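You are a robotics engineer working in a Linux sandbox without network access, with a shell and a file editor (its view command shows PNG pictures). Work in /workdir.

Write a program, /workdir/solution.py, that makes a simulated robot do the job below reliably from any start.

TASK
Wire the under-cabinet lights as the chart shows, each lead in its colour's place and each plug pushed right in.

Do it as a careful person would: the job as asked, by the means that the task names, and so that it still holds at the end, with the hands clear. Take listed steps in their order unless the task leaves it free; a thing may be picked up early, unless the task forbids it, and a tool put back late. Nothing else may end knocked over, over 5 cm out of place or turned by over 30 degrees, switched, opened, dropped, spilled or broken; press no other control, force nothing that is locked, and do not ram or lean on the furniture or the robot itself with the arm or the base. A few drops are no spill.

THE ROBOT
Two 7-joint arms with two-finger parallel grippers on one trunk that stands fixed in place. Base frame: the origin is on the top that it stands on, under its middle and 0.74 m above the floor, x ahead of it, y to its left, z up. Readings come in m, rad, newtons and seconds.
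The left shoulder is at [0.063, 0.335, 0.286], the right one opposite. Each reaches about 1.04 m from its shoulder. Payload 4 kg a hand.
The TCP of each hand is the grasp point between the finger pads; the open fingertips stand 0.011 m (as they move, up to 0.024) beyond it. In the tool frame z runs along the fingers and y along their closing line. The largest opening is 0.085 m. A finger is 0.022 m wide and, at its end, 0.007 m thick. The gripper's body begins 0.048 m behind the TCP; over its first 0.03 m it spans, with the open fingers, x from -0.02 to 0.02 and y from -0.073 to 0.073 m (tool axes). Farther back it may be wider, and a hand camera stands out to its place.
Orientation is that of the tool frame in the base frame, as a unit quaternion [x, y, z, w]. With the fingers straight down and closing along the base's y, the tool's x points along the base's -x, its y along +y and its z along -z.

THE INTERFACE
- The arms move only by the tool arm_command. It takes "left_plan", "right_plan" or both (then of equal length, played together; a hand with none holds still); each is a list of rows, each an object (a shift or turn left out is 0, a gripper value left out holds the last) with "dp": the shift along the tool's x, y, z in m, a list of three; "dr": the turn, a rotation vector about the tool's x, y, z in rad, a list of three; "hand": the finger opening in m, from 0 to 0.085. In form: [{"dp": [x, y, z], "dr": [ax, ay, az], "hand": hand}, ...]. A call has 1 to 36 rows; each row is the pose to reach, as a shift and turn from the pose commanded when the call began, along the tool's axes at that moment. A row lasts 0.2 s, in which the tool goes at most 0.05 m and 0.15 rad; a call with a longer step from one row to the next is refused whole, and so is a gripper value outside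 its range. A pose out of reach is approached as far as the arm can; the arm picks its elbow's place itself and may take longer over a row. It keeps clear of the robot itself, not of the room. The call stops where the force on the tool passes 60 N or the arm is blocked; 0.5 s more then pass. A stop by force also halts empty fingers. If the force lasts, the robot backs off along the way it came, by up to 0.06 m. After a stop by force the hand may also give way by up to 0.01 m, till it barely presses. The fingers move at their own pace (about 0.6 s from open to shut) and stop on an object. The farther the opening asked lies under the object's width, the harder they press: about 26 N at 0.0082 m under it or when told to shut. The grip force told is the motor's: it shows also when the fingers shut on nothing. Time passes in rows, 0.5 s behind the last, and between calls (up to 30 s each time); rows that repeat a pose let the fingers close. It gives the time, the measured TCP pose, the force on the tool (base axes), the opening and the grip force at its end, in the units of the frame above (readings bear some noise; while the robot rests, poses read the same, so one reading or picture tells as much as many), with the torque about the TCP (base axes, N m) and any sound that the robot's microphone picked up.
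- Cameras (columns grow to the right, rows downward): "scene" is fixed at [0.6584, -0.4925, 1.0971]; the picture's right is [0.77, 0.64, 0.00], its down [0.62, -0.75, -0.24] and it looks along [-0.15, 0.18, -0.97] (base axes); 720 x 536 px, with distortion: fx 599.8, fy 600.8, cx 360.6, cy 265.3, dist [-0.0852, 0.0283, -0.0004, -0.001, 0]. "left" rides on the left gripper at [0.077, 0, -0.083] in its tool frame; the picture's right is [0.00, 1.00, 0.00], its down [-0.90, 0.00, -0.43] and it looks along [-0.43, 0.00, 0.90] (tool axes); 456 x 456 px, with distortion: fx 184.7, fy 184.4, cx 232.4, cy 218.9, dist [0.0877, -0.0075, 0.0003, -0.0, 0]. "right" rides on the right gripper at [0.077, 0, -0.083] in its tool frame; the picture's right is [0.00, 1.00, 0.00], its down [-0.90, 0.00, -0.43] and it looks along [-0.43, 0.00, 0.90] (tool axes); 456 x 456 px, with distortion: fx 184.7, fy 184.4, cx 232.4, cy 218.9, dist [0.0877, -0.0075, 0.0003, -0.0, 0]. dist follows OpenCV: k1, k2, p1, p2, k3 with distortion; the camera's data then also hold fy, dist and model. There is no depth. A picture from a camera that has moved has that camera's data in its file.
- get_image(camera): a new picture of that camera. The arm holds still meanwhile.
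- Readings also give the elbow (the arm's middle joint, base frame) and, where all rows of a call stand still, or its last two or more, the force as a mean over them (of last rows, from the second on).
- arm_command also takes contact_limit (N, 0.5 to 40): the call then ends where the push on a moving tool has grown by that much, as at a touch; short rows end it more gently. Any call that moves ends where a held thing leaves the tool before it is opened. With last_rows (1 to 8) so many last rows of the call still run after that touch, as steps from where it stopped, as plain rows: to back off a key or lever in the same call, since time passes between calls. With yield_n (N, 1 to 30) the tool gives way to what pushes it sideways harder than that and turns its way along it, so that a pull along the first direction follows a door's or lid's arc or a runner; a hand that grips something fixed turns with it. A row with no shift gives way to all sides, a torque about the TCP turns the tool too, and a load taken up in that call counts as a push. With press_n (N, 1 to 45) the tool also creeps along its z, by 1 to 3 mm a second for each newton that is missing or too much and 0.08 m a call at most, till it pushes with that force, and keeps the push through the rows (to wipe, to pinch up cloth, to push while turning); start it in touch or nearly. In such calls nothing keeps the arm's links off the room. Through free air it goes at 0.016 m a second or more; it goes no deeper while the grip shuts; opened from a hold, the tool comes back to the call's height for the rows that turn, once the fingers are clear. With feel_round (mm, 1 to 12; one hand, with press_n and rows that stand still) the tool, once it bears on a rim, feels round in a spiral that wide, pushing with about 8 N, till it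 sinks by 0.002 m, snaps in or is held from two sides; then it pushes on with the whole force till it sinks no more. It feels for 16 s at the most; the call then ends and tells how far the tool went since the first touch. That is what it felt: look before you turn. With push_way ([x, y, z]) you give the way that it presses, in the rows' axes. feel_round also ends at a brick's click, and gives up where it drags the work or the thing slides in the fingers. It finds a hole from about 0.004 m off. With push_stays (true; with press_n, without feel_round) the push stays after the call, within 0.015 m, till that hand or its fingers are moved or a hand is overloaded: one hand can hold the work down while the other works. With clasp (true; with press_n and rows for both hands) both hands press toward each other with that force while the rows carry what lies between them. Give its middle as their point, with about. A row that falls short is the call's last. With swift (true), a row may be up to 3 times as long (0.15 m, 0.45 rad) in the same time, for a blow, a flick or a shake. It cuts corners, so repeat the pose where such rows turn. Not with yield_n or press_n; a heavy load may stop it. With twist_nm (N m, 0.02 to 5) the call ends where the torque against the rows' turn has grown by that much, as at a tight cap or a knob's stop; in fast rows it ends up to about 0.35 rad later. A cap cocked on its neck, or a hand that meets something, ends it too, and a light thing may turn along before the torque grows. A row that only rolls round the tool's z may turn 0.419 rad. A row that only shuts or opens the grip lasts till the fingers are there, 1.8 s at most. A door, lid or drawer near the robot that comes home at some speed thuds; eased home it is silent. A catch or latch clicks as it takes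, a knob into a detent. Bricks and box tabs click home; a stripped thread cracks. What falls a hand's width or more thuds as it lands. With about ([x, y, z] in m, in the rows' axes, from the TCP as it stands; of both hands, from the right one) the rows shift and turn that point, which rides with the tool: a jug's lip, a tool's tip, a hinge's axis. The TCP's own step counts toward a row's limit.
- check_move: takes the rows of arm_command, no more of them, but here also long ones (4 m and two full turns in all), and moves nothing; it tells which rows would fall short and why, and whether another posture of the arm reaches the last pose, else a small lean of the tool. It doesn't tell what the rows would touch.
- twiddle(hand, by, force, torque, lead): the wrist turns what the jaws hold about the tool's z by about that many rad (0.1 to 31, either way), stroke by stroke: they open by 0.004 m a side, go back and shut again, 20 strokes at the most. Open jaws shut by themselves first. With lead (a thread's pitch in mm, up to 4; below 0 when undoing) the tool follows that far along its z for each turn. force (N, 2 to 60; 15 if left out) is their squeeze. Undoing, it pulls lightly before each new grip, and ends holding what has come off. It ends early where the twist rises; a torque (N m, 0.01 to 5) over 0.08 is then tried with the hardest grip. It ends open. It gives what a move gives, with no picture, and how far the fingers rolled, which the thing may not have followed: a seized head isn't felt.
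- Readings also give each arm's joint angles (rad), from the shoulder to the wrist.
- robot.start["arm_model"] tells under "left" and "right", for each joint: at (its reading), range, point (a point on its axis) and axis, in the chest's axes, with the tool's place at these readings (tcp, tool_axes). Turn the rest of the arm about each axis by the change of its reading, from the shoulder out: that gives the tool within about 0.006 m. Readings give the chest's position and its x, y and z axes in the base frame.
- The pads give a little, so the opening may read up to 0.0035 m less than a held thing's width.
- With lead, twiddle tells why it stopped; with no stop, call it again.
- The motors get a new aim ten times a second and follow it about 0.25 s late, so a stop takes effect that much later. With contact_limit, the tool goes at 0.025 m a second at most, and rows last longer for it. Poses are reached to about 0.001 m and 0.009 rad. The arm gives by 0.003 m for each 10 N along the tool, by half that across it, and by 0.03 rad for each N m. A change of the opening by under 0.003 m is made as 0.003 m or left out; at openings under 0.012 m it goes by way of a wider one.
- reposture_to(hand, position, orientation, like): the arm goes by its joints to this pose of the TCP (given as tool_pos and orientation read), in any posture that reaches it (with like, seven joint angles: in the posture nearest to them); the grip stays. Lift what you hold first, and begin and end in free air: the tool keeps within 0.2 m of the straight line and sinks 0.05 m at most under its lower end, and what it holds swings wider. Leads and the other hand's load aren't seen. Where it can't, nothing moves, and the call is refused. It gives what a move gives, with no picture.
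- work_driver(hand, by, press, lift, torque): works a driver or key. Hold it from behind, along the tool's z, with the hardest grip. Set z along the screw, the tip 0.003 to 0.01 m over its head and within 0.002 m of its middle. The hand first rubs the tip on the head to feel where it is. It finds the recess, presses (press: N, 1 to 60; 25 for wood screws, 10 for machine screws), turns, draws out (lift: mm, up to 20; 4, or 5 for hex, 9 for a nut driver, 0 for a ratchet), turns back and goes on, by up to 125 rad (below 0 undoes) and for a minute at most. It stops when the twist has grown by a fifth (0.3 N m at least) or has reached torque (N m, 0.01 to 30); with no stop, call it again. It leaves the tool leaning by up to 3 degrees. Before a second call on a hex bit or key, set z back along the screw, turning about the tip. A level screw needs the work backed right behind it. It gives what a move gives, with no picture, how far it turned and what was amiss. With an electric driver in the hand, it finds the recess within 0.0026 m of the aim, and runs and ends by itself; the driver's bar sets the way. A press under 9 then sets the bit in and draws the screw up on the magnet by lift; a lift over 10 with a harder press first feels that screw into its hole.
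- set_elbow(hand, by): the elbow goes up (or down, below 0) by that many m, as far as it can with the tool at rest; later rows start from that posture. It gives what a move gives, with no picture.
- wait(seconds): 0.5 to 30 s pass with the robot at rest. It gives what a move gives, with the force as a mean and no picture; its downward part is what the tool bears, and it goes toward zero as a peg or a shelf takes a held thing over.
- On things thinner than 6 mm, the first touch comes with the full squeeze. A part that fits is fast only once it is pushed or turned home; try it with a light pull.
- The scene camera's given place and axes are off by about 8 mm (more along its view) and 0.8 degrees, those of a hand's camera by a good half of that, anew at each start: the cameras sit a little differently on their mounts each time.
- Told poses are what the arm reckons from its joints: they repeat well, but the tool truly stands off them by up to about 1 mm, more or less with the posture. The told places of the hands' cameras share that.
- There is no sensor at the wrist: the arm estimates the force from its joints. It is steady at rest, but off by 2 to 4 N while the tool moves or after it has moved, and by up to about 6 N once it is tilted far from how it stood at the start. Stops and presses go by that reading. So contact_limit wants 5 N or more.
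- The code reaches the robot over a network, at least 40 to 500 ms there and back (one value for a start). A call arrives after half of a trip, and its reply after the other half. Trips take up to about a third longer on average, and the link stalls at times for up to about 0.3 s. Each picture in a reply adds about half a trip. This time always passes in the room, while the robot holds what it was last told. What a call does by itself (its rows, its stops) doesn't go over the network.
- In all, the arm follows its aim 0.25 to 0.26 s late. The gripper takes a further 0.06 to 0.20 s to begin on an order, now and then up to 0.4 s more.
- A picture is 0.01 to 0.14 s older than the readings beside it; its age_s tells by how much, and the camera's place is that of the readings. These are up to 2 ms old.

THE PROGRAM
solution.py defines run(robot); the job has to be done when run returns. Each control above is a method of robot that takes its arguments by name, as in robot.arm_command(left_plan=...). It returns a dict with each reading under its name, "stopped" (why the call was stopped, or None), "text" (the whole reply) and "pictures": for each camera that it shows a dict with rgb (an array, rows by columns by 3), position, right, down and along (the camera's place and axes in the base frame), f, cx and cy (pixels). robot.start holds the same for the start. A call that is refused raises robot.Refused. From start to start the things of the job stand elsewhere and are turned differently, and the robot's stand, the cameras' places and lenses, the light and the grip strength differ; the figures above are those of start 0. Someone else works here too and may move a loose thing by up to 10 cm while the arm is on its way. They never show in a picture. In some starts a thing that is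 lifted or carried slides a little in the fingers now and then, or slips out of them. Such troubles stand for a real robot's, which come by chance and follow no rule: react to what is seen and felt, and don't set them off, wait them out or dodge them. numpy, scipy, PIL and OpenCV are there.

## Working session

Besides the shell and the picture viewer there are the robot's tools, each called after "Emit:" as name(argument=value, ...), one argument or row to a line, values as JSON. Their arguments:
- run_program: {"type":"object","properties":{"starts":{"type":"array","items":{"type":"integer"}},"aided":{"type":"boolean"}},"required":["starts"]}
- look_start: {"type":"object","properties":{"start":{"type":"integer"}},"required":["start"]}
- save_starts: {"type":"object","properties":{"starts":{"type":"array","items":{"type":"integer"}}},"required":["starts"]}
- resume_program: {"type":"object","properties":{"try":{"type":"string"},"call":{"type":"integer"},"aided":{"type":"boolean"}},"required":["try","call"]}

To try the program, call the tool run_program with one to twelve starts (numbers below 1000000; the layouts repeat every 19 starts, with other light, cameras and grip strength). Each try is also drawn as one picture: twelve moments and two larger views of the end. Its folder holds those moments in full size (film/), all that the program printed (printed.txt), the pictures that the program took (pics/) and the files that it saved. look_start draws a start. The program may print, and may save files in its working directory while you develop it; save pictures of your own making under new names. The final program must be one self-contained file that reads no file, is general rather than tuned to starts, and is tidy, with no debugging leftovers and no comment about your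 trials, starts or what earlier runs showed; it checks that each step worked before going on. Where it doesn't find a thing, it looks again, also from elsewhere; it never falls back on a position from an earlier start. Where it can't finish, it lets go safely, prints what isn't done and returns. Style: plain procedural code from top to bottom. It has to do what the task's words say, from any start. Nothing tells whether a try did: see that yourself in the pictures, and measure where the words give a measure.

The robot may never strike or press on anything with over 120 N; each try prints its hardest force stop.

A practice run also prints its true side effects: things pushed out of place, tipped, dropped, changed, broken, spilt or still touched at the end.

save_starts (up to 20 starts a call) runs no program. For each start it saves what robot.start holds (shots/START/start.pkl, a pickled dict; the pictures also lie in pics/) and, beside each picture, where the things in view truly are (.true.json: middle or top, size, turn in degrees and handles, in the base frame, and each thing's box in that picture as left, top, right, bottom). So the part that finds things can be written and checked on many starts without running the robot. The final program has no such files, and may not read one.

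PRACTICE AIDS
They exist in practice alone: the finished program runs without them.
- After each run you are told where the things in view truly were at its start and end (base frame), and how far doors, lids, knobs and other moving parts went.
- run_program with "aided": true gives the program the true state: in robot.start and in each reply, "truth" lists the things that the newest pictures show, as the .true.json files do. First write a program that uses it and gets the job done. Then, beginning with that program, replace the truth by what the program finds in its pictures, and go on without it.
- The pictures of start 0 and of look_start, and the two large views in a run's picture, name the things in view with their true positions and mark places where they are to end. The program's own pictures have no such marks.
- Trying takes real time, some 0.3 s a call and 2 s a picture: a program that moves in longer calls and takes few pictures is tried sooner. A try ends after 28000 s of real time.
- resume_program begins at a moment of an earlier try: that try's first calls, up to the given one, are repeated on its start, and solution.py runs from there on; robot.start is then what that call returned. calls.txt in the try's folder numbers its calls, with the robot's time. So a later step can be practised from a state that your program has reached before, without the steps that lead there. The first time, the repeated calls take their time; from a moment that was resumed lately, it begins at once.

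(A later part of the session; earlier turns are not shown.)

```bash
cd /workdir && cat src/30_rail.py src/40_leads.py
```

```text
# ---------------------------------------------------------------- the rail and its sockets

def on_rail(rail, x, y, z):
    """A point given in the rail's axes; the rail is (x, y, turn) of the driver's socket."""
    return np.array([rail[0], rail[1], z]) + x * level(rail[2]) + y * level(rail[2] + np.pi / 2)


def rail_coordinates(rail, points):
    offsets = np.asarray(points)[..., :2] - rail[:2]
    return offsets @ level(rail[2])[:2], offsets @ level(rail[2] + np.pi / 2)[:2]


def socket_place(rail, name):
    return on_rail(rail, SOCKETS[name], 0.0, SOCKET_Z)


def find_rail(picture):
    """The rail's pose from its pattern of pale and dark tops, and how well that fits."""
    cell = 0.002
    y, x = np.mgrid[-0.014:0.09:cell, -0.13:0.65:cell]
    pattern = np.full(x.shape, 0.4, np.float32)
    for low, high, shade in ((-0.107, 0.022, 1.0), (0.046, 0.128, 0.2), (0.152, 0.316, 1.0)):
        pattern[(x > low) & (x < high) & (y > 0) & (y < 0.052)] = shade
    for name in ("light 1", "light 2", "light 3"):
        pattern[np.hypot(x - SOCKETS[name], y - 0.045) < 0.028] = 0.95
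        pattern[(abs(x - SOCKETS[name]) < 0.014) & (y > 0) & (y < 0.024)] = 0.9
    best = (-1.0, None)
    for angle in np.radians(np.arange(-20, 20.1, 1.0)):
        across, along = level(angle), level(angle + np.pi / 2)
        origin = np.array([0.55, -0.15, BOX_TOP]) - 0.65 * across - 0.3 * along
        colours, _ = sample(picture, plane(origin, across, along, (300, 650), cell))
        row, column, score = peak(cv2.matchTemplate(colours[..., 2].copy(), pattern, cv2.TM_CCOEFF_NORMED))
        if score > best[0]:
            corner = origin + (column * cell - x[0, 0]) * across + (row * cell - y[0, 0]) * along
            best = (score, np.array([corner[0], corner[1], angle]))
    return best[1], best[0]


def find_holes(picture, rail, slack):
    """The pixels of the sockets on the pale boxes, looked for within slack of where the rail puts them."""
    cell, half = 0.0005, 12
    radius = np.hypot(*np.mgrid[-half:half + 1, -half:half + 1]) * cell
    across, inward = level(rail[2]), level(rail[2] + np.pi / 2)
    sights = {name: socket_place(rail, name) - picture["position"] for name in SOCKETS if "dimmer" not in name}
    names = [name for name, sight in sights.items() if np.linalg.norm(sight) < 0.26 and unit(sight) @ inward > 0.42]
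    holes = {}
    for name in names:
        blur = 0.7 * np.linalg.norm(sights[name]) / picture["f"] / cell
        holes[name] = cv2.GaussianBlur((radius > 0.0032).astype(np.float32), (0, 0), sigmaX=blur,
                                       sigmaY=blur / (unit(sights[name]) @ inward))
    reach = int(slack / cell) + half
    best = (0.0, {})
    for depth in np.linspace(-slack, slack, 2 * int(slack / 0.005) + 1):
        maps = {}
        for name, hole in holes.items():
            origin = socket_place(rail, name) + depth * inward - reach * cell * (across + UP)
            colours, seen = sample(picture, plane(origin, across, UP, (2 * reach + 1,) * 2, cell))
            scores = cv2.matchTemplate(colours.mean(axis=2), hole, cv2.TM_CCOEFF_NORMED)
            whole = cv2.erode(seen.astype(np.uint8), np.ones_like(hole, np.uint8))[half:-half, half:-half]
            maps[name] = (origin, scores * whole)
        if not maps:
            break
        votes = sum(cv2.dilate(np.maximum(scores - 0.7, 0), np.ones((7, 7))) for _, scores in maps.values())
        row, column, vote = peak(cv2.blur(votes, (5, 5)))
        if vote > best[0]:
            best = (vote, {})
            for name, (origin, scores) in maps.items():
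                rows, columns = np.indices(scores.shape)
                r, c, score = peak(np.where(np.hypot(rows - row, columns - column) * cell < 0.004, scores, 0.0))
                if score > 0.78:
                    best[1][name] = project(picture, origin + (c + half) * cell * across + (r + half) * cell * UP)
    return best[1]


def fit_rail_and_camera(pictures, rail):
    """The rail's pose and the hand camera's error that make all pictures agree, and whether they do."""
    values = np.r_[rail, np.zeros(6)]
    spread = np.array([0.05, 0.05, 0.05, 0.005, 0.005, 0.008, 0.01, 0.01, 0.01])
    guess = values.copy()
    for slack in (0.035, 0.012, 0.004):
        holes = [find_holes(corrected(picture, values[3:]), values[:3], slack) for picture in pictures]

        def misses(trial):
            parts = [0.3 * (trial - guess) / spread]
            for picture, found in zip(pictures, holes):
                camera = corrected(picture, trial[3:])
                parts += [project(camera, socket_place(trial, name)) - pixel for name, pixel in found.items()]
            return np.concatenate(parts)

        values = least_squares(misses, values, loss="soft_l1", f_scale=0.5, x_scale=spread).x
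    errors = np.linalg.norm(misses(values)[9:].reshape(-1, 2), axis=1)
    good = np.sum(errors < 0.8) >= max(14, 0.8 * len(errors)) and sum(map(bool, holes)) >= len(pictures) - 1
    return values[:3], values[3:], good


def measure_rail(robot, rail):
    """Look into the sockets from several sides; this also tells how the camera sits on the hand."""
    views = [(0.09, 0.17, 90, 90), (0.24, 0.16, 62, 62), (0.48, 0.17, 90, 90), (0.28, 0.16, 120, 120),
             (0.24, 0.18, 90, 180), (0.40, 0.21, 90, 265), (0.20, 0.21, 90, 270)]
    state["camera error"] = np.zeros(6)
    pictures = []
    for x, distance, bearing, heading in views:
        target = on_rail(rail, x, 0.0, SOCKET_Z)
        toward = level(rail[2] + np.radians(bearing))
        axes = turn(np.radians(33) * np.cross(toward, UP)) @ tool_axes(rail[2] + np.radians(heading))
        place, axes = camera_pose(target, target + distance * unit(UP - toward), axes)
        move(robot, [(place, axes)] if pictures else [(place + 0.07 * UP, axes), (place, axes)], opening=NARROW)
        pictures.append(hand_picture(robot))
    return fit_rail_and_camera(pictures, rail)


# ---------------------------------------------------------------- finding plugs and following cables

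CELL = 0.001
LEAD_PLANE = 0.006
WAYS = 48
STRIDE = 0.004
MISSING = 50.0


def colour_maps(colours, seen):
    """How white, blue and black each cell is (0 to 1), against the bench round it."""
    if not seen.any():
        return {colour: np.zeros(seen.shape, np.float32) for colour in CABLE_LENGTH}
    filled = np.where(seen[..., None], colours, np.median(colours[seen], axis=0))
    bench = cv2.medianBlur(np.clip(filled, 1, 255).astype(np.uint8), 61).astype(np.float32)
    red, _, blue = np.moveaxis(cv2.GaussianBlur(filled.astype(np.float32), (0, 0), 0.6) / bench, 2, 0)
    maps = {"white": np.clip((blue - 1.06) / 0.5, 0, 1) * np.clip((red - 0.62) / 0.2, 0, 1),
            "blue": np.clip((blue / red - 1.3) / 1.1, 0, 1) * np.clip((0.85 - red) / 0.15, 0, 1),
            "black": np.clip((0.8 - red) / 0.4, 0, 1) * np.clip((2.3 - blue / red) / 0.5, 0, 1)}
    maps["black"] *= 1 - cv2.dilate((maps["blue"] > 0.5).astype(np.uint8), np.ones((3, 3), np.uint8))
    return {colour: (values * seen).astype(np.float32) for colour, values in maps.items()}


def plan_view(pictures, low, high, height=LEAD_PLANE):
    """A plan of what is in front of the rail between two corners (base x, y), each part from the nearest picture."""
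    origin = np.array([low[0], low[1], height])
    shape = (round((high[1] - low[1]) / CELL), round((high[0] - low[0]) / CELL))
    points = plane(origin, [1, 0, 0], [0, 1, 0], shape, CELL)
    along, inward = rail_coordinates(state["rail"], points)
    bare = (inward < PLATE[2] - 0.002) | (along < PLATE[0] - 0.03) | (along > PLATE[1] + 0.03)
    bare &= np.hypot(points[..., 0] - SHOULDER[0], points[..., 1] - SHOULDER[1]) > 0.065
    view = {colour: np.zeros(shape, np.float32) for colour in CABLE_LENGTH}
    nearest = np.full(shape, np.inf)
    for picture in pictures:
        colours, seen = sample(picture, points)
        distance = np.where(seen & bare, np.linalg.norm(points - picture["position"], axis=2), np.inf)
        for colour, values in colour_maps(colours, seen & bare).items():
            view[colour] = np.where(distance < nearest, values, view[colour])
        nearest = np.minimum(nearest, distance)
    seen = np.isfinite(nearest)
    fixed = ~seen
    for name in state["seated"]:
        fixed |= (abs(along - SOCKETS[name]) < 0.012) & (inward > -0.045)
    loose = ((view["white"] > 0.35) | (view["blue"] > 0.35) | (view["black"] > 0.7)) & (inward > BENCH_EDGE + 0.006)
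    _, labels, boxes, _ = cv2.connectedComponentsWithStats(cv2.dilate(loose.astype(np.uint8), np.ones((3, 3), np.uint8)))
    loose &= (boxes[:, 2:4].max(axis=1) * CELL > 0.035)[labels]
    return dict(view, origin=origin[:2], seen=seen, pictures=pictures, clutter=(loose | fixed).astype(np.float32),
                fixed=fixed.astype(np.float32))


def bench_picture(robot):
    """A picture of the hand's camera in which the seated plugs count as hidden."""
    picture = hand_picture(robot)
    for name in state["seated"]:
        picture = without(picture, [on_rail(state["rail"], SOCKETS[name] + x, y, SOCKET_Z + z)
                                    for x in (-0.008, 0.008) for y in (0.0, -0.03) for z in (-0.005, 0.006)])
    return picture


def read(view, values, points):
    """A map's values at points of the bench; 0 outside."""
    cells = ((np.asarray(points)[..., :2] - view["origin"]) / CELL).astype(np.float32)
    flat = cv2.remap(values, cells.reshape(-1, cells.shape[-2], 2), None, cv2.INTER_LINEAR)
    return flat.reshape(cells.shape[:-1])


def half_width(along):
    """A plug's outline with the start of its cable; the bright pin is left out."""
    return np.interp(along, [-PLUG_HALF - 0.0005, -PLUG_HALF, -BODY_HALF - 0.001, -BODY_HALF - 0.0005,
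                             BODY_HALF + 0.0005, BODY_HALF + 0.001],
                     [0.0018, 0.0028, 0.0036, PLUG_RADIUS, PLUG_RADIUS, -0.002])


def plug_shape(along, across):
    """The outline as a soft mask, and the patch over which it is compared."""
    shape = np.clip((half_width(along) - abs(across)) / 0.002 + 0.5, 0, 1)
    patch = (along > -0.031) & (along < 0.02) & (abs(across) < np.maximum(half_width(along) + 0.0035, 0.007))
    return shape, patch & ~((along > BODY_HALF + 0.001) & (abs(across) < 0.0028))


def likeness(covariance, variance, shape_variance):
    """The correlation with the outline, lessened where the contrast is weak."""
    return covariance / np.sqrt((variance + 0.012) * shape_variance)


def settle_plug(view, colour, centre, heading):
    """The nearby pose at which the plug's outline fits best."""
    across, along = np.mgrid[-0.012:0.0121:CELL, -0.032:0.0211:CELL]
    shape, patch = plug_shape(along, across)
    along, across, shape = along[patch], across[patch], shape[patch] - shape[patch].mean()

    def misfit(values):
        ahead, aside = level(values[2] / 15)[:2], level(values[2] / 15 + np.pi / 2)[:2]
        found = read(view, view[colour], values[:2] * CELL + np.outer(along, ahead) + np.outer(across, aside))
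        return -likeness(np.mean(found * shape), found.var(), shape.var())

    start = np.r_[np.asarray(centre[:2]) / CELL, heading * 15]
    fit = minimize(misfit, start, method="Nelder-Mead",
                   options={"initial_simplex": start + np.vstack([np.zeros(3), np.eye(3)]), "xatol": 0.05, "fatol": 1e-3})
    return {"colour": colour, "centre": fit.x[:2] * CELL, "heading": wrap(fit.x[2] / 15), "score": -fit.fun}


def find_plugs(view, colour, least=0.5):
    """All that looks like a loose plug of this colour, best first; one body may come up pointing both ways."""
    values = view[colour]
    y, x = np.mgrid[-0.033:0.0331:CELL, -0.033:0.0331:CELL]
    headings = np.arange(24) * np.pi / 12
    scores = []
    for heading in headings:
        shape, patch = plug_shape(x * np.cos(heading) + y * np.sin(heading), y * np.cos(heading) - x * np.sin(heading))
        weight = (patch / patch.sum()).astype(np.float32)
        mean, square, covariance = (
            cv2.filter2D(source, -1, kernel.astype(np.float32), borderType=cv2.BORDER_CONSTANT)
            for source, kernel in ((values, weight), (values ** 2, weight), (values, weight * (shape - shape[patch].mean()))))
        scores.append(likeness(covariance, np.maximum(square - mean ** 2, 0), shape[patch].var()))
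    scores = np.array(scores)
    tops = (scores > least - 0.05) & (scores == maximum_filter(scores, (7, 13, 13), mode=("wrap", "nearest", "nearest")))
    found = sorted(zip(scores[tops], *np.nonzero(tops)), reverse=True)[:40]
    fitted = [settle_plug(view, colour, view["origin"] + CELL * np.array([column, row]), headings[way])
              for _, way, row, column in found]
    plugs = []
    for plug in sorted(fitted, key=lambda plug: -plug["score"]):
        rivals = [other for other in plugs if same_body(plug, other)]
        reverse = len(rivals) == 1 and abs(wrap(plug["heading"] - rivals[0]["heading"])) > 2.6
        if plug["score"] > least and (not rivals or (reverse and plug["score"] > rivals[0]["score"] - 0.12)):
            plugs.append(dict(plug, reversed=reverse))
    return plugs


def same_body(plug, other):
    if "socket" in plug or "socket" in other:
        return plug.get("socket") == other.get("socket")
    offset = other["centre"] - plug["centre"]
    ahead = level(plug["heading"])[:2]
    return abs(offset @ ahead) < 0.02 and abs(offset[0] * ahead[1] - offset[1] * ahead[0]) < 0.0105


def cable_costs(view, colour):
    """For each direction and cell, how little it looks as if a cable of this colour ran through (0 to 1)."""
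    values = view[colour]
    y, x = np.mgrid[-7:8, -7:8]
    costs = []
    for heading in np.arange(WAYS // 2) * 2 * np.pi / WAYS:
        along, across = x * np.cos(heading) + y * np.sin(heading), y * np.cos(heading) - x * np.sin(heading)
        kernel = np.exp(-0.5 * (along / 3.0) ** 2 - 0.5 * (across / 0.7) ** 2).astype(np.float32)
        costs.append(cv2.filter2D(values, -1, kernel / kernel.sum()))
    costs = np.array(costs)
    strongest = np.maximum(maximum_filter(costs.max(axis=0), 5), 0.4)
    costs = 1 - costs / strongest
    covered = np.max([view[other] for other in CABLE_LENGTH if other != colour], axis=0)
    return np.minimum(costs, np.where(view["seen"], 1 - 0.5 * covered, 0.6)).astype(np.float32)


def follow_cable(view, costs, plug, others):
    """The cheapest smooth way of a cable's length from plug to each of the others, as (cost, points);
    and the points as far as the cable can be seen at all."""
    length = CABLE_LENGTH[plug["colour"]]
    vectors = np.array([level(way * 2 * np.pi / WAYS)[:2] for way in range(WAYS)])
    aside, bend = (grid.ravel() for grid in np.mgrid[-3:4, -3:4])
    place = cable_end(plug) + np.outer(aside * CELL, level(plug["heading"] + np.pi / 2)[:2])
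    way = (round((plug["heading"] + np.pi) * WAYS / (2 * np.pi)) + bend) % WAYS
    cost = 0.05 * (aside ** 2 + bend ** 2)
    history = []
    best = [(np.inf, 0, 0)] * len(others)
    farthest = (np.inf, 0, 0)
    bends = np.arange(-3, 4)
    for step in range(int((length + 0.05) / STRIDE)):
        parent = np.repeat(np.arange(len(cost)), len(bends))
        bend = np.tile(bends, len(cost))
        way = (way[parent] + bend) % WAYS
        place = place[parent] + STRIDE * vectors[way]
        column, row = np.rint((place - view["origin"]) / CELL).astype(int).T
        inside = (row >= 0) & (row < costs.shape[1]) & (column >= 0) & (column < costs.shape[2])
        cost = cost[parent] + 0.06 * bend ** 2 + np.where(
            inside, costs[way % (WAYS // 2), row * inside, column * inside], 0.6)
        order = np.argsort(cost)
        order = order[cost[order] < cost[order[0]] + 16]
        keys = ((row[order] + 500) // 2 * 2000 + (column[order] + 500) // 2) * WAYS + way[order]
        keep = order[np.sort(np.unique(keys, return_index=True)[1])][:8000]
        place, way, cost = place[keep], way[keep], cost[keep]
        history.append((place, parent[keep]))
        too_long = (step + 1) * STRIDE - length
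        if too_long < 0:
            farthest = min(farthest, (cost[0] - 0.4 * step, step, 0))
        for index, other in enumerate(others if too_long > -0.05 else []):
            total = (cost + np.sum((place - cable_end(other)) ** 2, axis=1) / 0.004 ** 2
                     + 8 * (1 - vectors[way] @ level(other["heading"])[:2]) + (too_long / 0.01) ** 2)
            best[index] = min(best[index], (total.min(), step, total.argmin()))
    ways = []
    for total, step, index in best + [farthest]:
        points = []
        for place, parent in history[step::-1]:
            points.append(place[index])
            index = parent[index]
        ways.append((total, np.array(points[::-1])))
    return ways[:-1], ways[-1][1]


def cable_end(plug):
    return plug["centre"] - PLUG_HALF * level(plug["heading"])[:2]


def seated_plug(view, name, colour):
    """A plug in its socket, where the plan shows it: it stands higher than the bench."""
    heading = state["rail"][2] + np.pi / 2
    end = socket_place(state["rail"], name) - (SEATED_OUT + PLUG_HALF) * level(heading)
    eye = min((picture["position"] for picture in view["pictures"]), key=lambda eye: np.linalg.norm(eye - end))
    end = eye + (end - eye) * (eye[2] - LEAD_PLANE) / (eye[2] - end[2])
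    return {"colour": colour, "centre": (end + PLUG_HALF * level(heading))[:2], "heading": heading, "score": 0.9,
            "reversed": False, "socket": name}


def find_leads(view, colour, count, sockets):
    """The likeliest set of up to count leads, as (cost, plug, plug), and all plugs; some stand in these sockets.

    A plug's "cable" holds the points of its cable, from the plug on."""
    plugs = [seated_plug(view, name, colour) for name in sockets] + find_plugs(view, colour)[:16]
    costs = cable_costs(view, colour)
    links = []
    for index, plug in enumerate(plugs):
        if plug["reversed"] or plug["score"] < 0.7:
            continue
        others = [other for other in plugs[index + 1:] if "socket" not in other and not same_body(plug, other)]
        ways, plug["cable"] = follow_cable(view, costs, plug, others)
        links += [(cost + 40 * (1.8 - plug["score"] - other["score"]),
                   dict(plug, cable=cable), dict(other, cable=cable[::-1]))
                  for other, (cost, cable) in zip(others, ways)]
    links = sorted((link for link in links if link[0] < MISSING), key=lambda link: link[0])
    return best_set(links, count)[1], [plug for plug in plugs if "cable" in plug]


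def best_set(links, count):
    """The cheapest choice of count links that share no plug; a lead left out has its cost, too."""
    best = (MISSING * count, [])
    for index, link in enumerate(links):
        if count == 0 or count * link[0] >= best[0]:
            break
        rest = [other for other in links[index + 1:]
                if not any(same_body(mine, theirs) for mine in link[1:] for theirs in other[1:])]
        cost, chosen = best_set(rest, count - 1)
        if link[0] + cost < best[0]:
            best = (link[0] + cost, [link] + chosen)
    return best
```

```bash
cd /workdir && cat src/50_handle.py
```

```text
# ---------------------------------------------------------------- taking a plug and pushing it in

CARRY_Z = 0.058
CROWDED = 20.0


def grip_axes(heading, hold, roll):
    return tool_axes(heading, hold["pitch"], roll) @ turn(UP * hold["flip"])


def holding(hold, centre, heading, roll):
    """The tool's pose that has the held thing's middle at centre."""
    axes = grip_axes(heading, hold, roll)
    return centre - axes @ hold["offset"], axes


def at_socket(hold, socket, out, z=SOCKET_Z):
    """The tool's pose that has the held plug's middle so far out from the socket."""
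    rail = state["rail"]
    return holding(hold, on_rail(rail, SOCKETS[socket], -out, z), rail[2] + np.pi / 2, socket_roll(hold, socket)[0])


def socket_roll(hold, socket):
    """The roll about the plug that lets the arm reach the socket, and the strain that is left."""
    rail = state["rail"]
    options = [(sum(strain(*holding(hold, on_rail(rail, SOCKETS[socket], y, SOCKET_Z), rail[2] + np.pi / 2, roll))
                    for y in (-0.05, 0.0)) + 0.01 * abs(roll), roll) for roll in np.radians(np.arange(-40, 41, 2.5))]
    return min(options)[::-1]


def holds_for(centre, heading, clearance):
    """The ways to grip a lying thing with the fingertips clearance over the bench, as (cost, hold), best first."""
    options = []
    for flip in (0.0, np.pi):
        for pitch in np.radians([-25, -20, -15, -10, -5, 0, 5, 10, 15, 20, 25, 30]):
            for roll in np.radians([0, -5, 5, -10, 10, -15, 15, -20, 20]):
                lowest = (FINGER_END * np.cos(pitch) * np.cos(roll) + 0.011 * abs(np.sin(pitch))
                          + 0.017 * abs(np.sin(roll)))
                depth = (clearance + lowest - centre[2]) / (np.cos(pitch) * np.cos(roll))
                hold = {"flip": flip, "pitch": pitch, "roll": roll}
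                hold["offset"] = depth * UP + grip_axes(heading, hold, roll).T @ (0.0025 * level(heading))
                options.append((strain(*holding(hold, centre, heading, roll)) + 0.03 * abs(pitch - 0.05)
                                + 0.08 * abs(roll), hold))
    return sorted(options, key=lambda option: option[0])


def plan_hold(plug, socket):
    """How to take a lying plug so that the arm also reaches its socket, with the hand clear of the rail."""
    centre = np.r_[plug["centre"], PLUG_RADIUS]
    best = (np.inf, None)
    for cost, hold in holds_for(centre, plug["heading"], 0.0015):
        if cost > best[0]:
            break
        if hold["pitch"] > np.radians(-11):
            start = lean_and_spin(*holding(hold, centre, plug["heading"], hold["roll"]))[1]
            end = lean_and_spin(*at_socket(hold, socket, 0.0))[1]
            cost += socket_roll(hold, socket)[1] + 0.02 * abs(end - start)
            best = min(best, (cost, hold), key=lambda option: option[0])
    return best[1]


def crowding(view, clutter, centre, heading, radius):
    """How much (mm2) lies where the fingers come down and close on a thing of this radius."""
    along, across = (grid.ravel() for grid in np.mgrid[-0.013:0.0091:CELL, radius + 0.003:radius + 0.0131:CELL])
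    return sum(read(view, clutter, centre + np.outer(along, level(heading)[:2])
                    + np.outer(across, level(heading + side)[:2])).sum() for side in (-np.pi / 2, np.pi / 2))


def plug_crowding(view, plug):
    return crowding(view, view["clutter"], plug["centre"], plug["heading"], PLUG_RADIUS)


def look_closely(robot, plug, flip):
    """The plug as seen from right above it, with the plan of the bench round it; None if it is no longer there."""
    centre = np.r_[plug["centre"], 0.0]
    poses = [camera_pose(centre, centre + 0.175 * UP, tool_axes(plug["heading"] + flip + half)) for half in (0, np.pi)]
    costs = [strain(place, axes) + 0.1 * np.linalg.norm(axes[:2, 2]) for place, axes in poses]
    place, axes = poses[int(costs[1] + 0.015 < costs[0])]
    move(robot, [(place + 0.04 * UP, axes), (place, axes)], opening=NARROW)
    view = plan_view([bench_picture(robot)], centre[:2] - 0.08, centre[:2] + 0.08)
    fits = [settle_plug(view, plug["colour"], centre + offset * level(plug["heading"] + np.pi / 2), plug["heading"])
            for offset in (0.0, -0.005, 0.005)]
    fit = max(fits, key=lambda fit: fit["score"])
    same = np.linalg.norm(fit["centre"] - plug["centre"]) < 0.012 and abs(wrap(fit["heading"] - plug["heading"])) < 0.4
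    return (fit if same and fit["score"] > min(0.7, plug["score"] - 0.12) else None), view


def holds_plug():
    return 0.0115 < state["reply"]["right_opening"] < 0.0155


def come_down(robot, place, axes, opening, limit):
    """Lower the open fingers to a pose, gently; True if nothing held them up on the way."""
    over = np.r_[place[:2], place[2] + 0.05]
    if not move(robot, [(over + 0.02 * UP, axes), (over, axes)], step=0.03, opening=opening):
        return False
    move(robot, [(place, axes)], step=0.005, contact_limit=limit)
    return np.linalg.norm(pose()[0] - place) < 0.002


def let_go(robot, opening=NARROW):
    set_fingers(robot, opening)
    place, axes = pose()
    clear = place - 0.03 * axes[:, 2]
    move(robot, [(clear, axes), (np.r_[clear[:2], max(clear[2], HOVER_Z + 0.02)], axes)], step=0.025)


def pick_up(robot, plug, socket):
    """Take the plug off the bench; returns how it is held, or None."""
    hold = plan_hold(plug, socket)
    place, axes = holding(hold, np.r_[plug["centre"], PLUG_RADIUS], plug["heading"], hold["roll"])
    if come_down(robot, place, axes, NARROW, 12):
        set_fingers(robot, 0.0)
        if holds_plug() and move(robot, [(place + (CARRY_Z - PLUG_RADIUS) * UP, axes)], step=0.005, contact_limit=8):
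            if holds_plug():
                return hold
        elif holds_plug():
            move(robot, [(place + 0.002 * UP, axes)], step=0.005, contact_limit=8)
    let_go(robot)
    return None


def push_in(robot, hold, socket):
    """Carry the held plug to its socket and push till it clicks."""
    way = [at_socket(hold, socket, out, z) for out, z in ((0.05, CARRY_Z), (0.045, CARRY_Z), (0.04, SOCKET_Z))]
    if not move(robot, way, step=0.012, contact_limit=12) or not holds_plug():
        return False
    place, axes = at_socket(hold, socket, PLUG_HALF + 0.005)
    move(robot, [(place, axes)], step=0.005, contact_limit=8)
    inward = axes.T @ level(state["rail"][2] + np.pi / 2)
    command(robot, [{}] * 8, press_n=28, feel_round=5, push_way=inward.tolist())
    state["aim"]["right"] = None
    return heard("snap")


def put_down(robot, hold, view):
    """Lay the held plug on a free patch of the bench nearby."""
    rail = state["rail"]
    heading = rail[2] + np.pi / 2
    place, axes = pose()
    x, y = rail_coordinates(rail, place + axes @ hold["offset"])
    move(robot, [(place - max(y + 0.05, 0.0) * level(heading), axes)], step=0.005, contact_limit=20)
    spots = [on_rail(rail, x + aside, -out, PLUG_RADIUS + 0.003)
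             for aside in np.arange(-0.06, 0.061, 0.01) for out in np.arange(0.06, 0.151, 0.01)]
    spot = min(spots, key=lambda spot: crowding(view, view["clutter"], spot[:2], heading, PLUG_RADIUS)
               + 200 * np.linalg.norm(spot[:2] - place[:2]))
    roll = min(np.radians(np.arange(-40, 41, 5)), key=lambda r: strain(*holding(hold, spot, heading, r)) + 0.01 * abs(r))
    place, axes = holding(hold, spot + 0.017 * abs(np.sin(roll)) * UP, heading, roll)
    move(robot, [(place + 0.04 * UP, axes), (place, axes)], step=0.01, contact_limit=10)


def plug_in(robot, hold, socket, view):
    """Push the held plug home, or else lay it down again; the hand ends clear."""
    if push_in(robot, hold, socket):
        state["seated"].add(socket)
    elif holds_plug():
        put_down(robot, hold, view)
    else:
        state["unsure"] = True
    let_go(robot)


# ---------------------------------------------------------------- freeing a plug

def plan_pull(view, cable, centre, heading, lengths):
    """Where to pinch a cable, and the shift that brings its plug, now at centre, to a free patch of the bench."""
    rail = state["rail"]
    own = np.zeros(view["seen"].shape, np.uint8)
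    cells = np.rint((np.vstack([centre + PLUG_HALF * level(heading)[:2], cable]) - view["origin"]) / CELL).astype(np.int32)
    cv2.polylines(own, [cells[:2]], False, 1, 18)
    cv2.polylines(own, [cells[1:36]], False, 1, 9)
    others = np.maximum(view["clutter"] * (1 - own), view["fixed"])
    pinches = []
    for index in range(2, min(30, len(cable) - 3)):
        ahead = cable[index - 2] - cable[index + 2]
        way = np.arctan2(ahead[1], ahead[0])
        cost = (crowding(view, others, cable[index], way, CABLE_RADIUS) + 1.5 * index
                + 1e4 * max(0.0, BENCH_EDGE + 0.015 - rail_coordinates(rail, cable[index])[1]))
        pinches.append((cost, index, way))
    options = []
    for cost, index, way in sorted(pinches)[:6]:
        point = np.r_[cable[index], CABLE_RADIUS]
        effort, hold = holds_for(point, way, 0.0)[0]
        place, axes = holding(hold, point, way, hold["roll"])
        for length in lengths:
            for swerve in np.radians(np.arange(-90, 91, 15)):
                shift = -length * level(way + swerve)
                outs = [-rail_coordinates(rail, spot + shift[:2])[1] for spot in (centre, cable[index])]
                stray = sum(max(0.0, 0.05 - out, out + BENCH_EDGE + 0.045) for out in outs)
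                options.append((cost + crowding(view, others, centre + shift[:2], heading, PLUG_RADIUS + 0.002)
                                + 3000 * (stray + strain(place + shift, axes)) + 1000 * effort
                                + 15 * swerve ** 2 + 200 * length, place, axes, shift))
    return min(options, key=lambda option: option[0])[1:] if options else None


def pull_cable(robot, place, axes, shift, lift):
    """Pinch a cable that lies on the bench and lay it down again further on."""
    gap = 2 * CABLE_RADIUS + 0.011
    come_down(robot, place - 0.003 * UP, axes, gap, 7)
    touch = pose()[0]
    if np.linalg.norm(touch - place) < 0.005:
        move(robot, [(touch + 0.001 * UP, axes)])
        set_fingers(robot, 0.0)
        start = touch + 0.25 * shift + lift * UP
        move(robot, [(start, axes), (start + 0.6 * shift, axes), (touch + shift + 0.006 * UP, axes)],
             step=0.005, contact_limit=8)
    let_go(robot, gap)


def pull_clear(robot, view, plug):
    """Draw a plug out from among other things by its cable."""
    plan = plan_pull(view, plug["cable"], plug["centre"], plug["heading"], (0.035, 0.05, 0.065, 0.08))
    if plan:
        pull_cable(robot, *plan, 0.02)


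def fetch_end(robot, view, cable):
    """Draw in the end of a cable whose plug is out of sight, over the bench's edge or under something."""
    off = np.nonzero(rail_coordinates(state["rail"], cable)[1] < BENCH_EDGE)[0]
    cable = cable[:off[0] if len(off) else None][::-1]
    if len(cable) > 20:
        ahead = cable[0] - cable[3]
        plan = plan_pull(view, cable[:-12], cable[0] + PLUG_HALF * unit(ahead), np.arctan2(ahead[1], ahead[0]), (0.11,))
        if plan:
            pull_cable(robot, *plan, 0.06)


# ---------------------------------------------------------------- checking the sockets

def look_at_sockets(robot):
    """For each socket that shows a plug, by how much that stands out further than a seated one."""
    rail = state["rail"]
    heading = rail[2] + np.pi / 2
    colours = {name: colour for colour, *names in CHART for name in names}
    gaps = {}
    for first, last in ((7, 8), (9, 9), (3, 6), (0, 2)):
        names = list(SOCKETS)[first:last + 1]
        target = on_rail(rail, np.mean([SOCKETS[name] for name in names]), -0.02, SOCKET_Z)
        move(robot, [camera_pose(target, target + 0.15 * UP, tool_axes(heading + np.pi))], opening=NARROW)
        view = plan_view([hand_picture(robot)], target[:2] - [0.12, 0.08], target[:2] + [0.12, 0.04], SOCKET_Z)
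        for name in names:
            fit = max((settle_plug(view, colours[name], on_rail(rail, SOCKETS[name], -SEATED_OUT - gap, 0.0), heading)
                       for gap in (0.0, 0.007)), key=lambda fit: fit["score"])
            x, y = rail_coordinates(rail, fit["centre"])
            if fit["score"] > 0.6 and abs(x - SOCKETS[name]) < 0.006 and abs(wrap(fit["heading"] - heading)) < 0.4:
                gaps[name] = -y - SEATED_OUT
    return gaps


def draw_out(robot, socket, gap):
    """Take the plug that stands in this socket out of it; returns how it is held, or None if there is none."""
    rail = state["rail"]
    centre = on_rail(rail, SOCKETS[socket], -SEATED_OUT - gap, 0.0)
    hold = plan_hold({"centre": centre[:2], "heading": rail[2] + np.pi / 2}, socket)
    if not come_down(robot, *at_socket(hold, socket, SEATED_OUT + gap), NARROW, 12):
        let_go(robot)
        return None
    set_fingers(robot, 0.0)
    state["seated"].discard(socket)
    if holds_plug():
        move(robot, [at_socket(hold, socket, 0.04)], step=0.004, contact_limit=25)
    if holds_plug():
        return hold
    let_go(robot)
    return None


def check_sockets(robot):
    """Look at the sockets, and seat anew each plug that is not surely right in."""
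    state["unsure"] = False
    gaps = look_at_sockets(robot)
    for name in SOCKETS:
        sure = name in state["seated"] and gaps.get(name, 1.0) < 0.003
        if not sure and (name in state["seated"] or name in gaps):
            hold = draw_out(robot, name, np.clip(gaps.get(name, 0.0), 0.0, 0.01))
            if hold:
                plug_in(robot, hold, name, state["view"])
```

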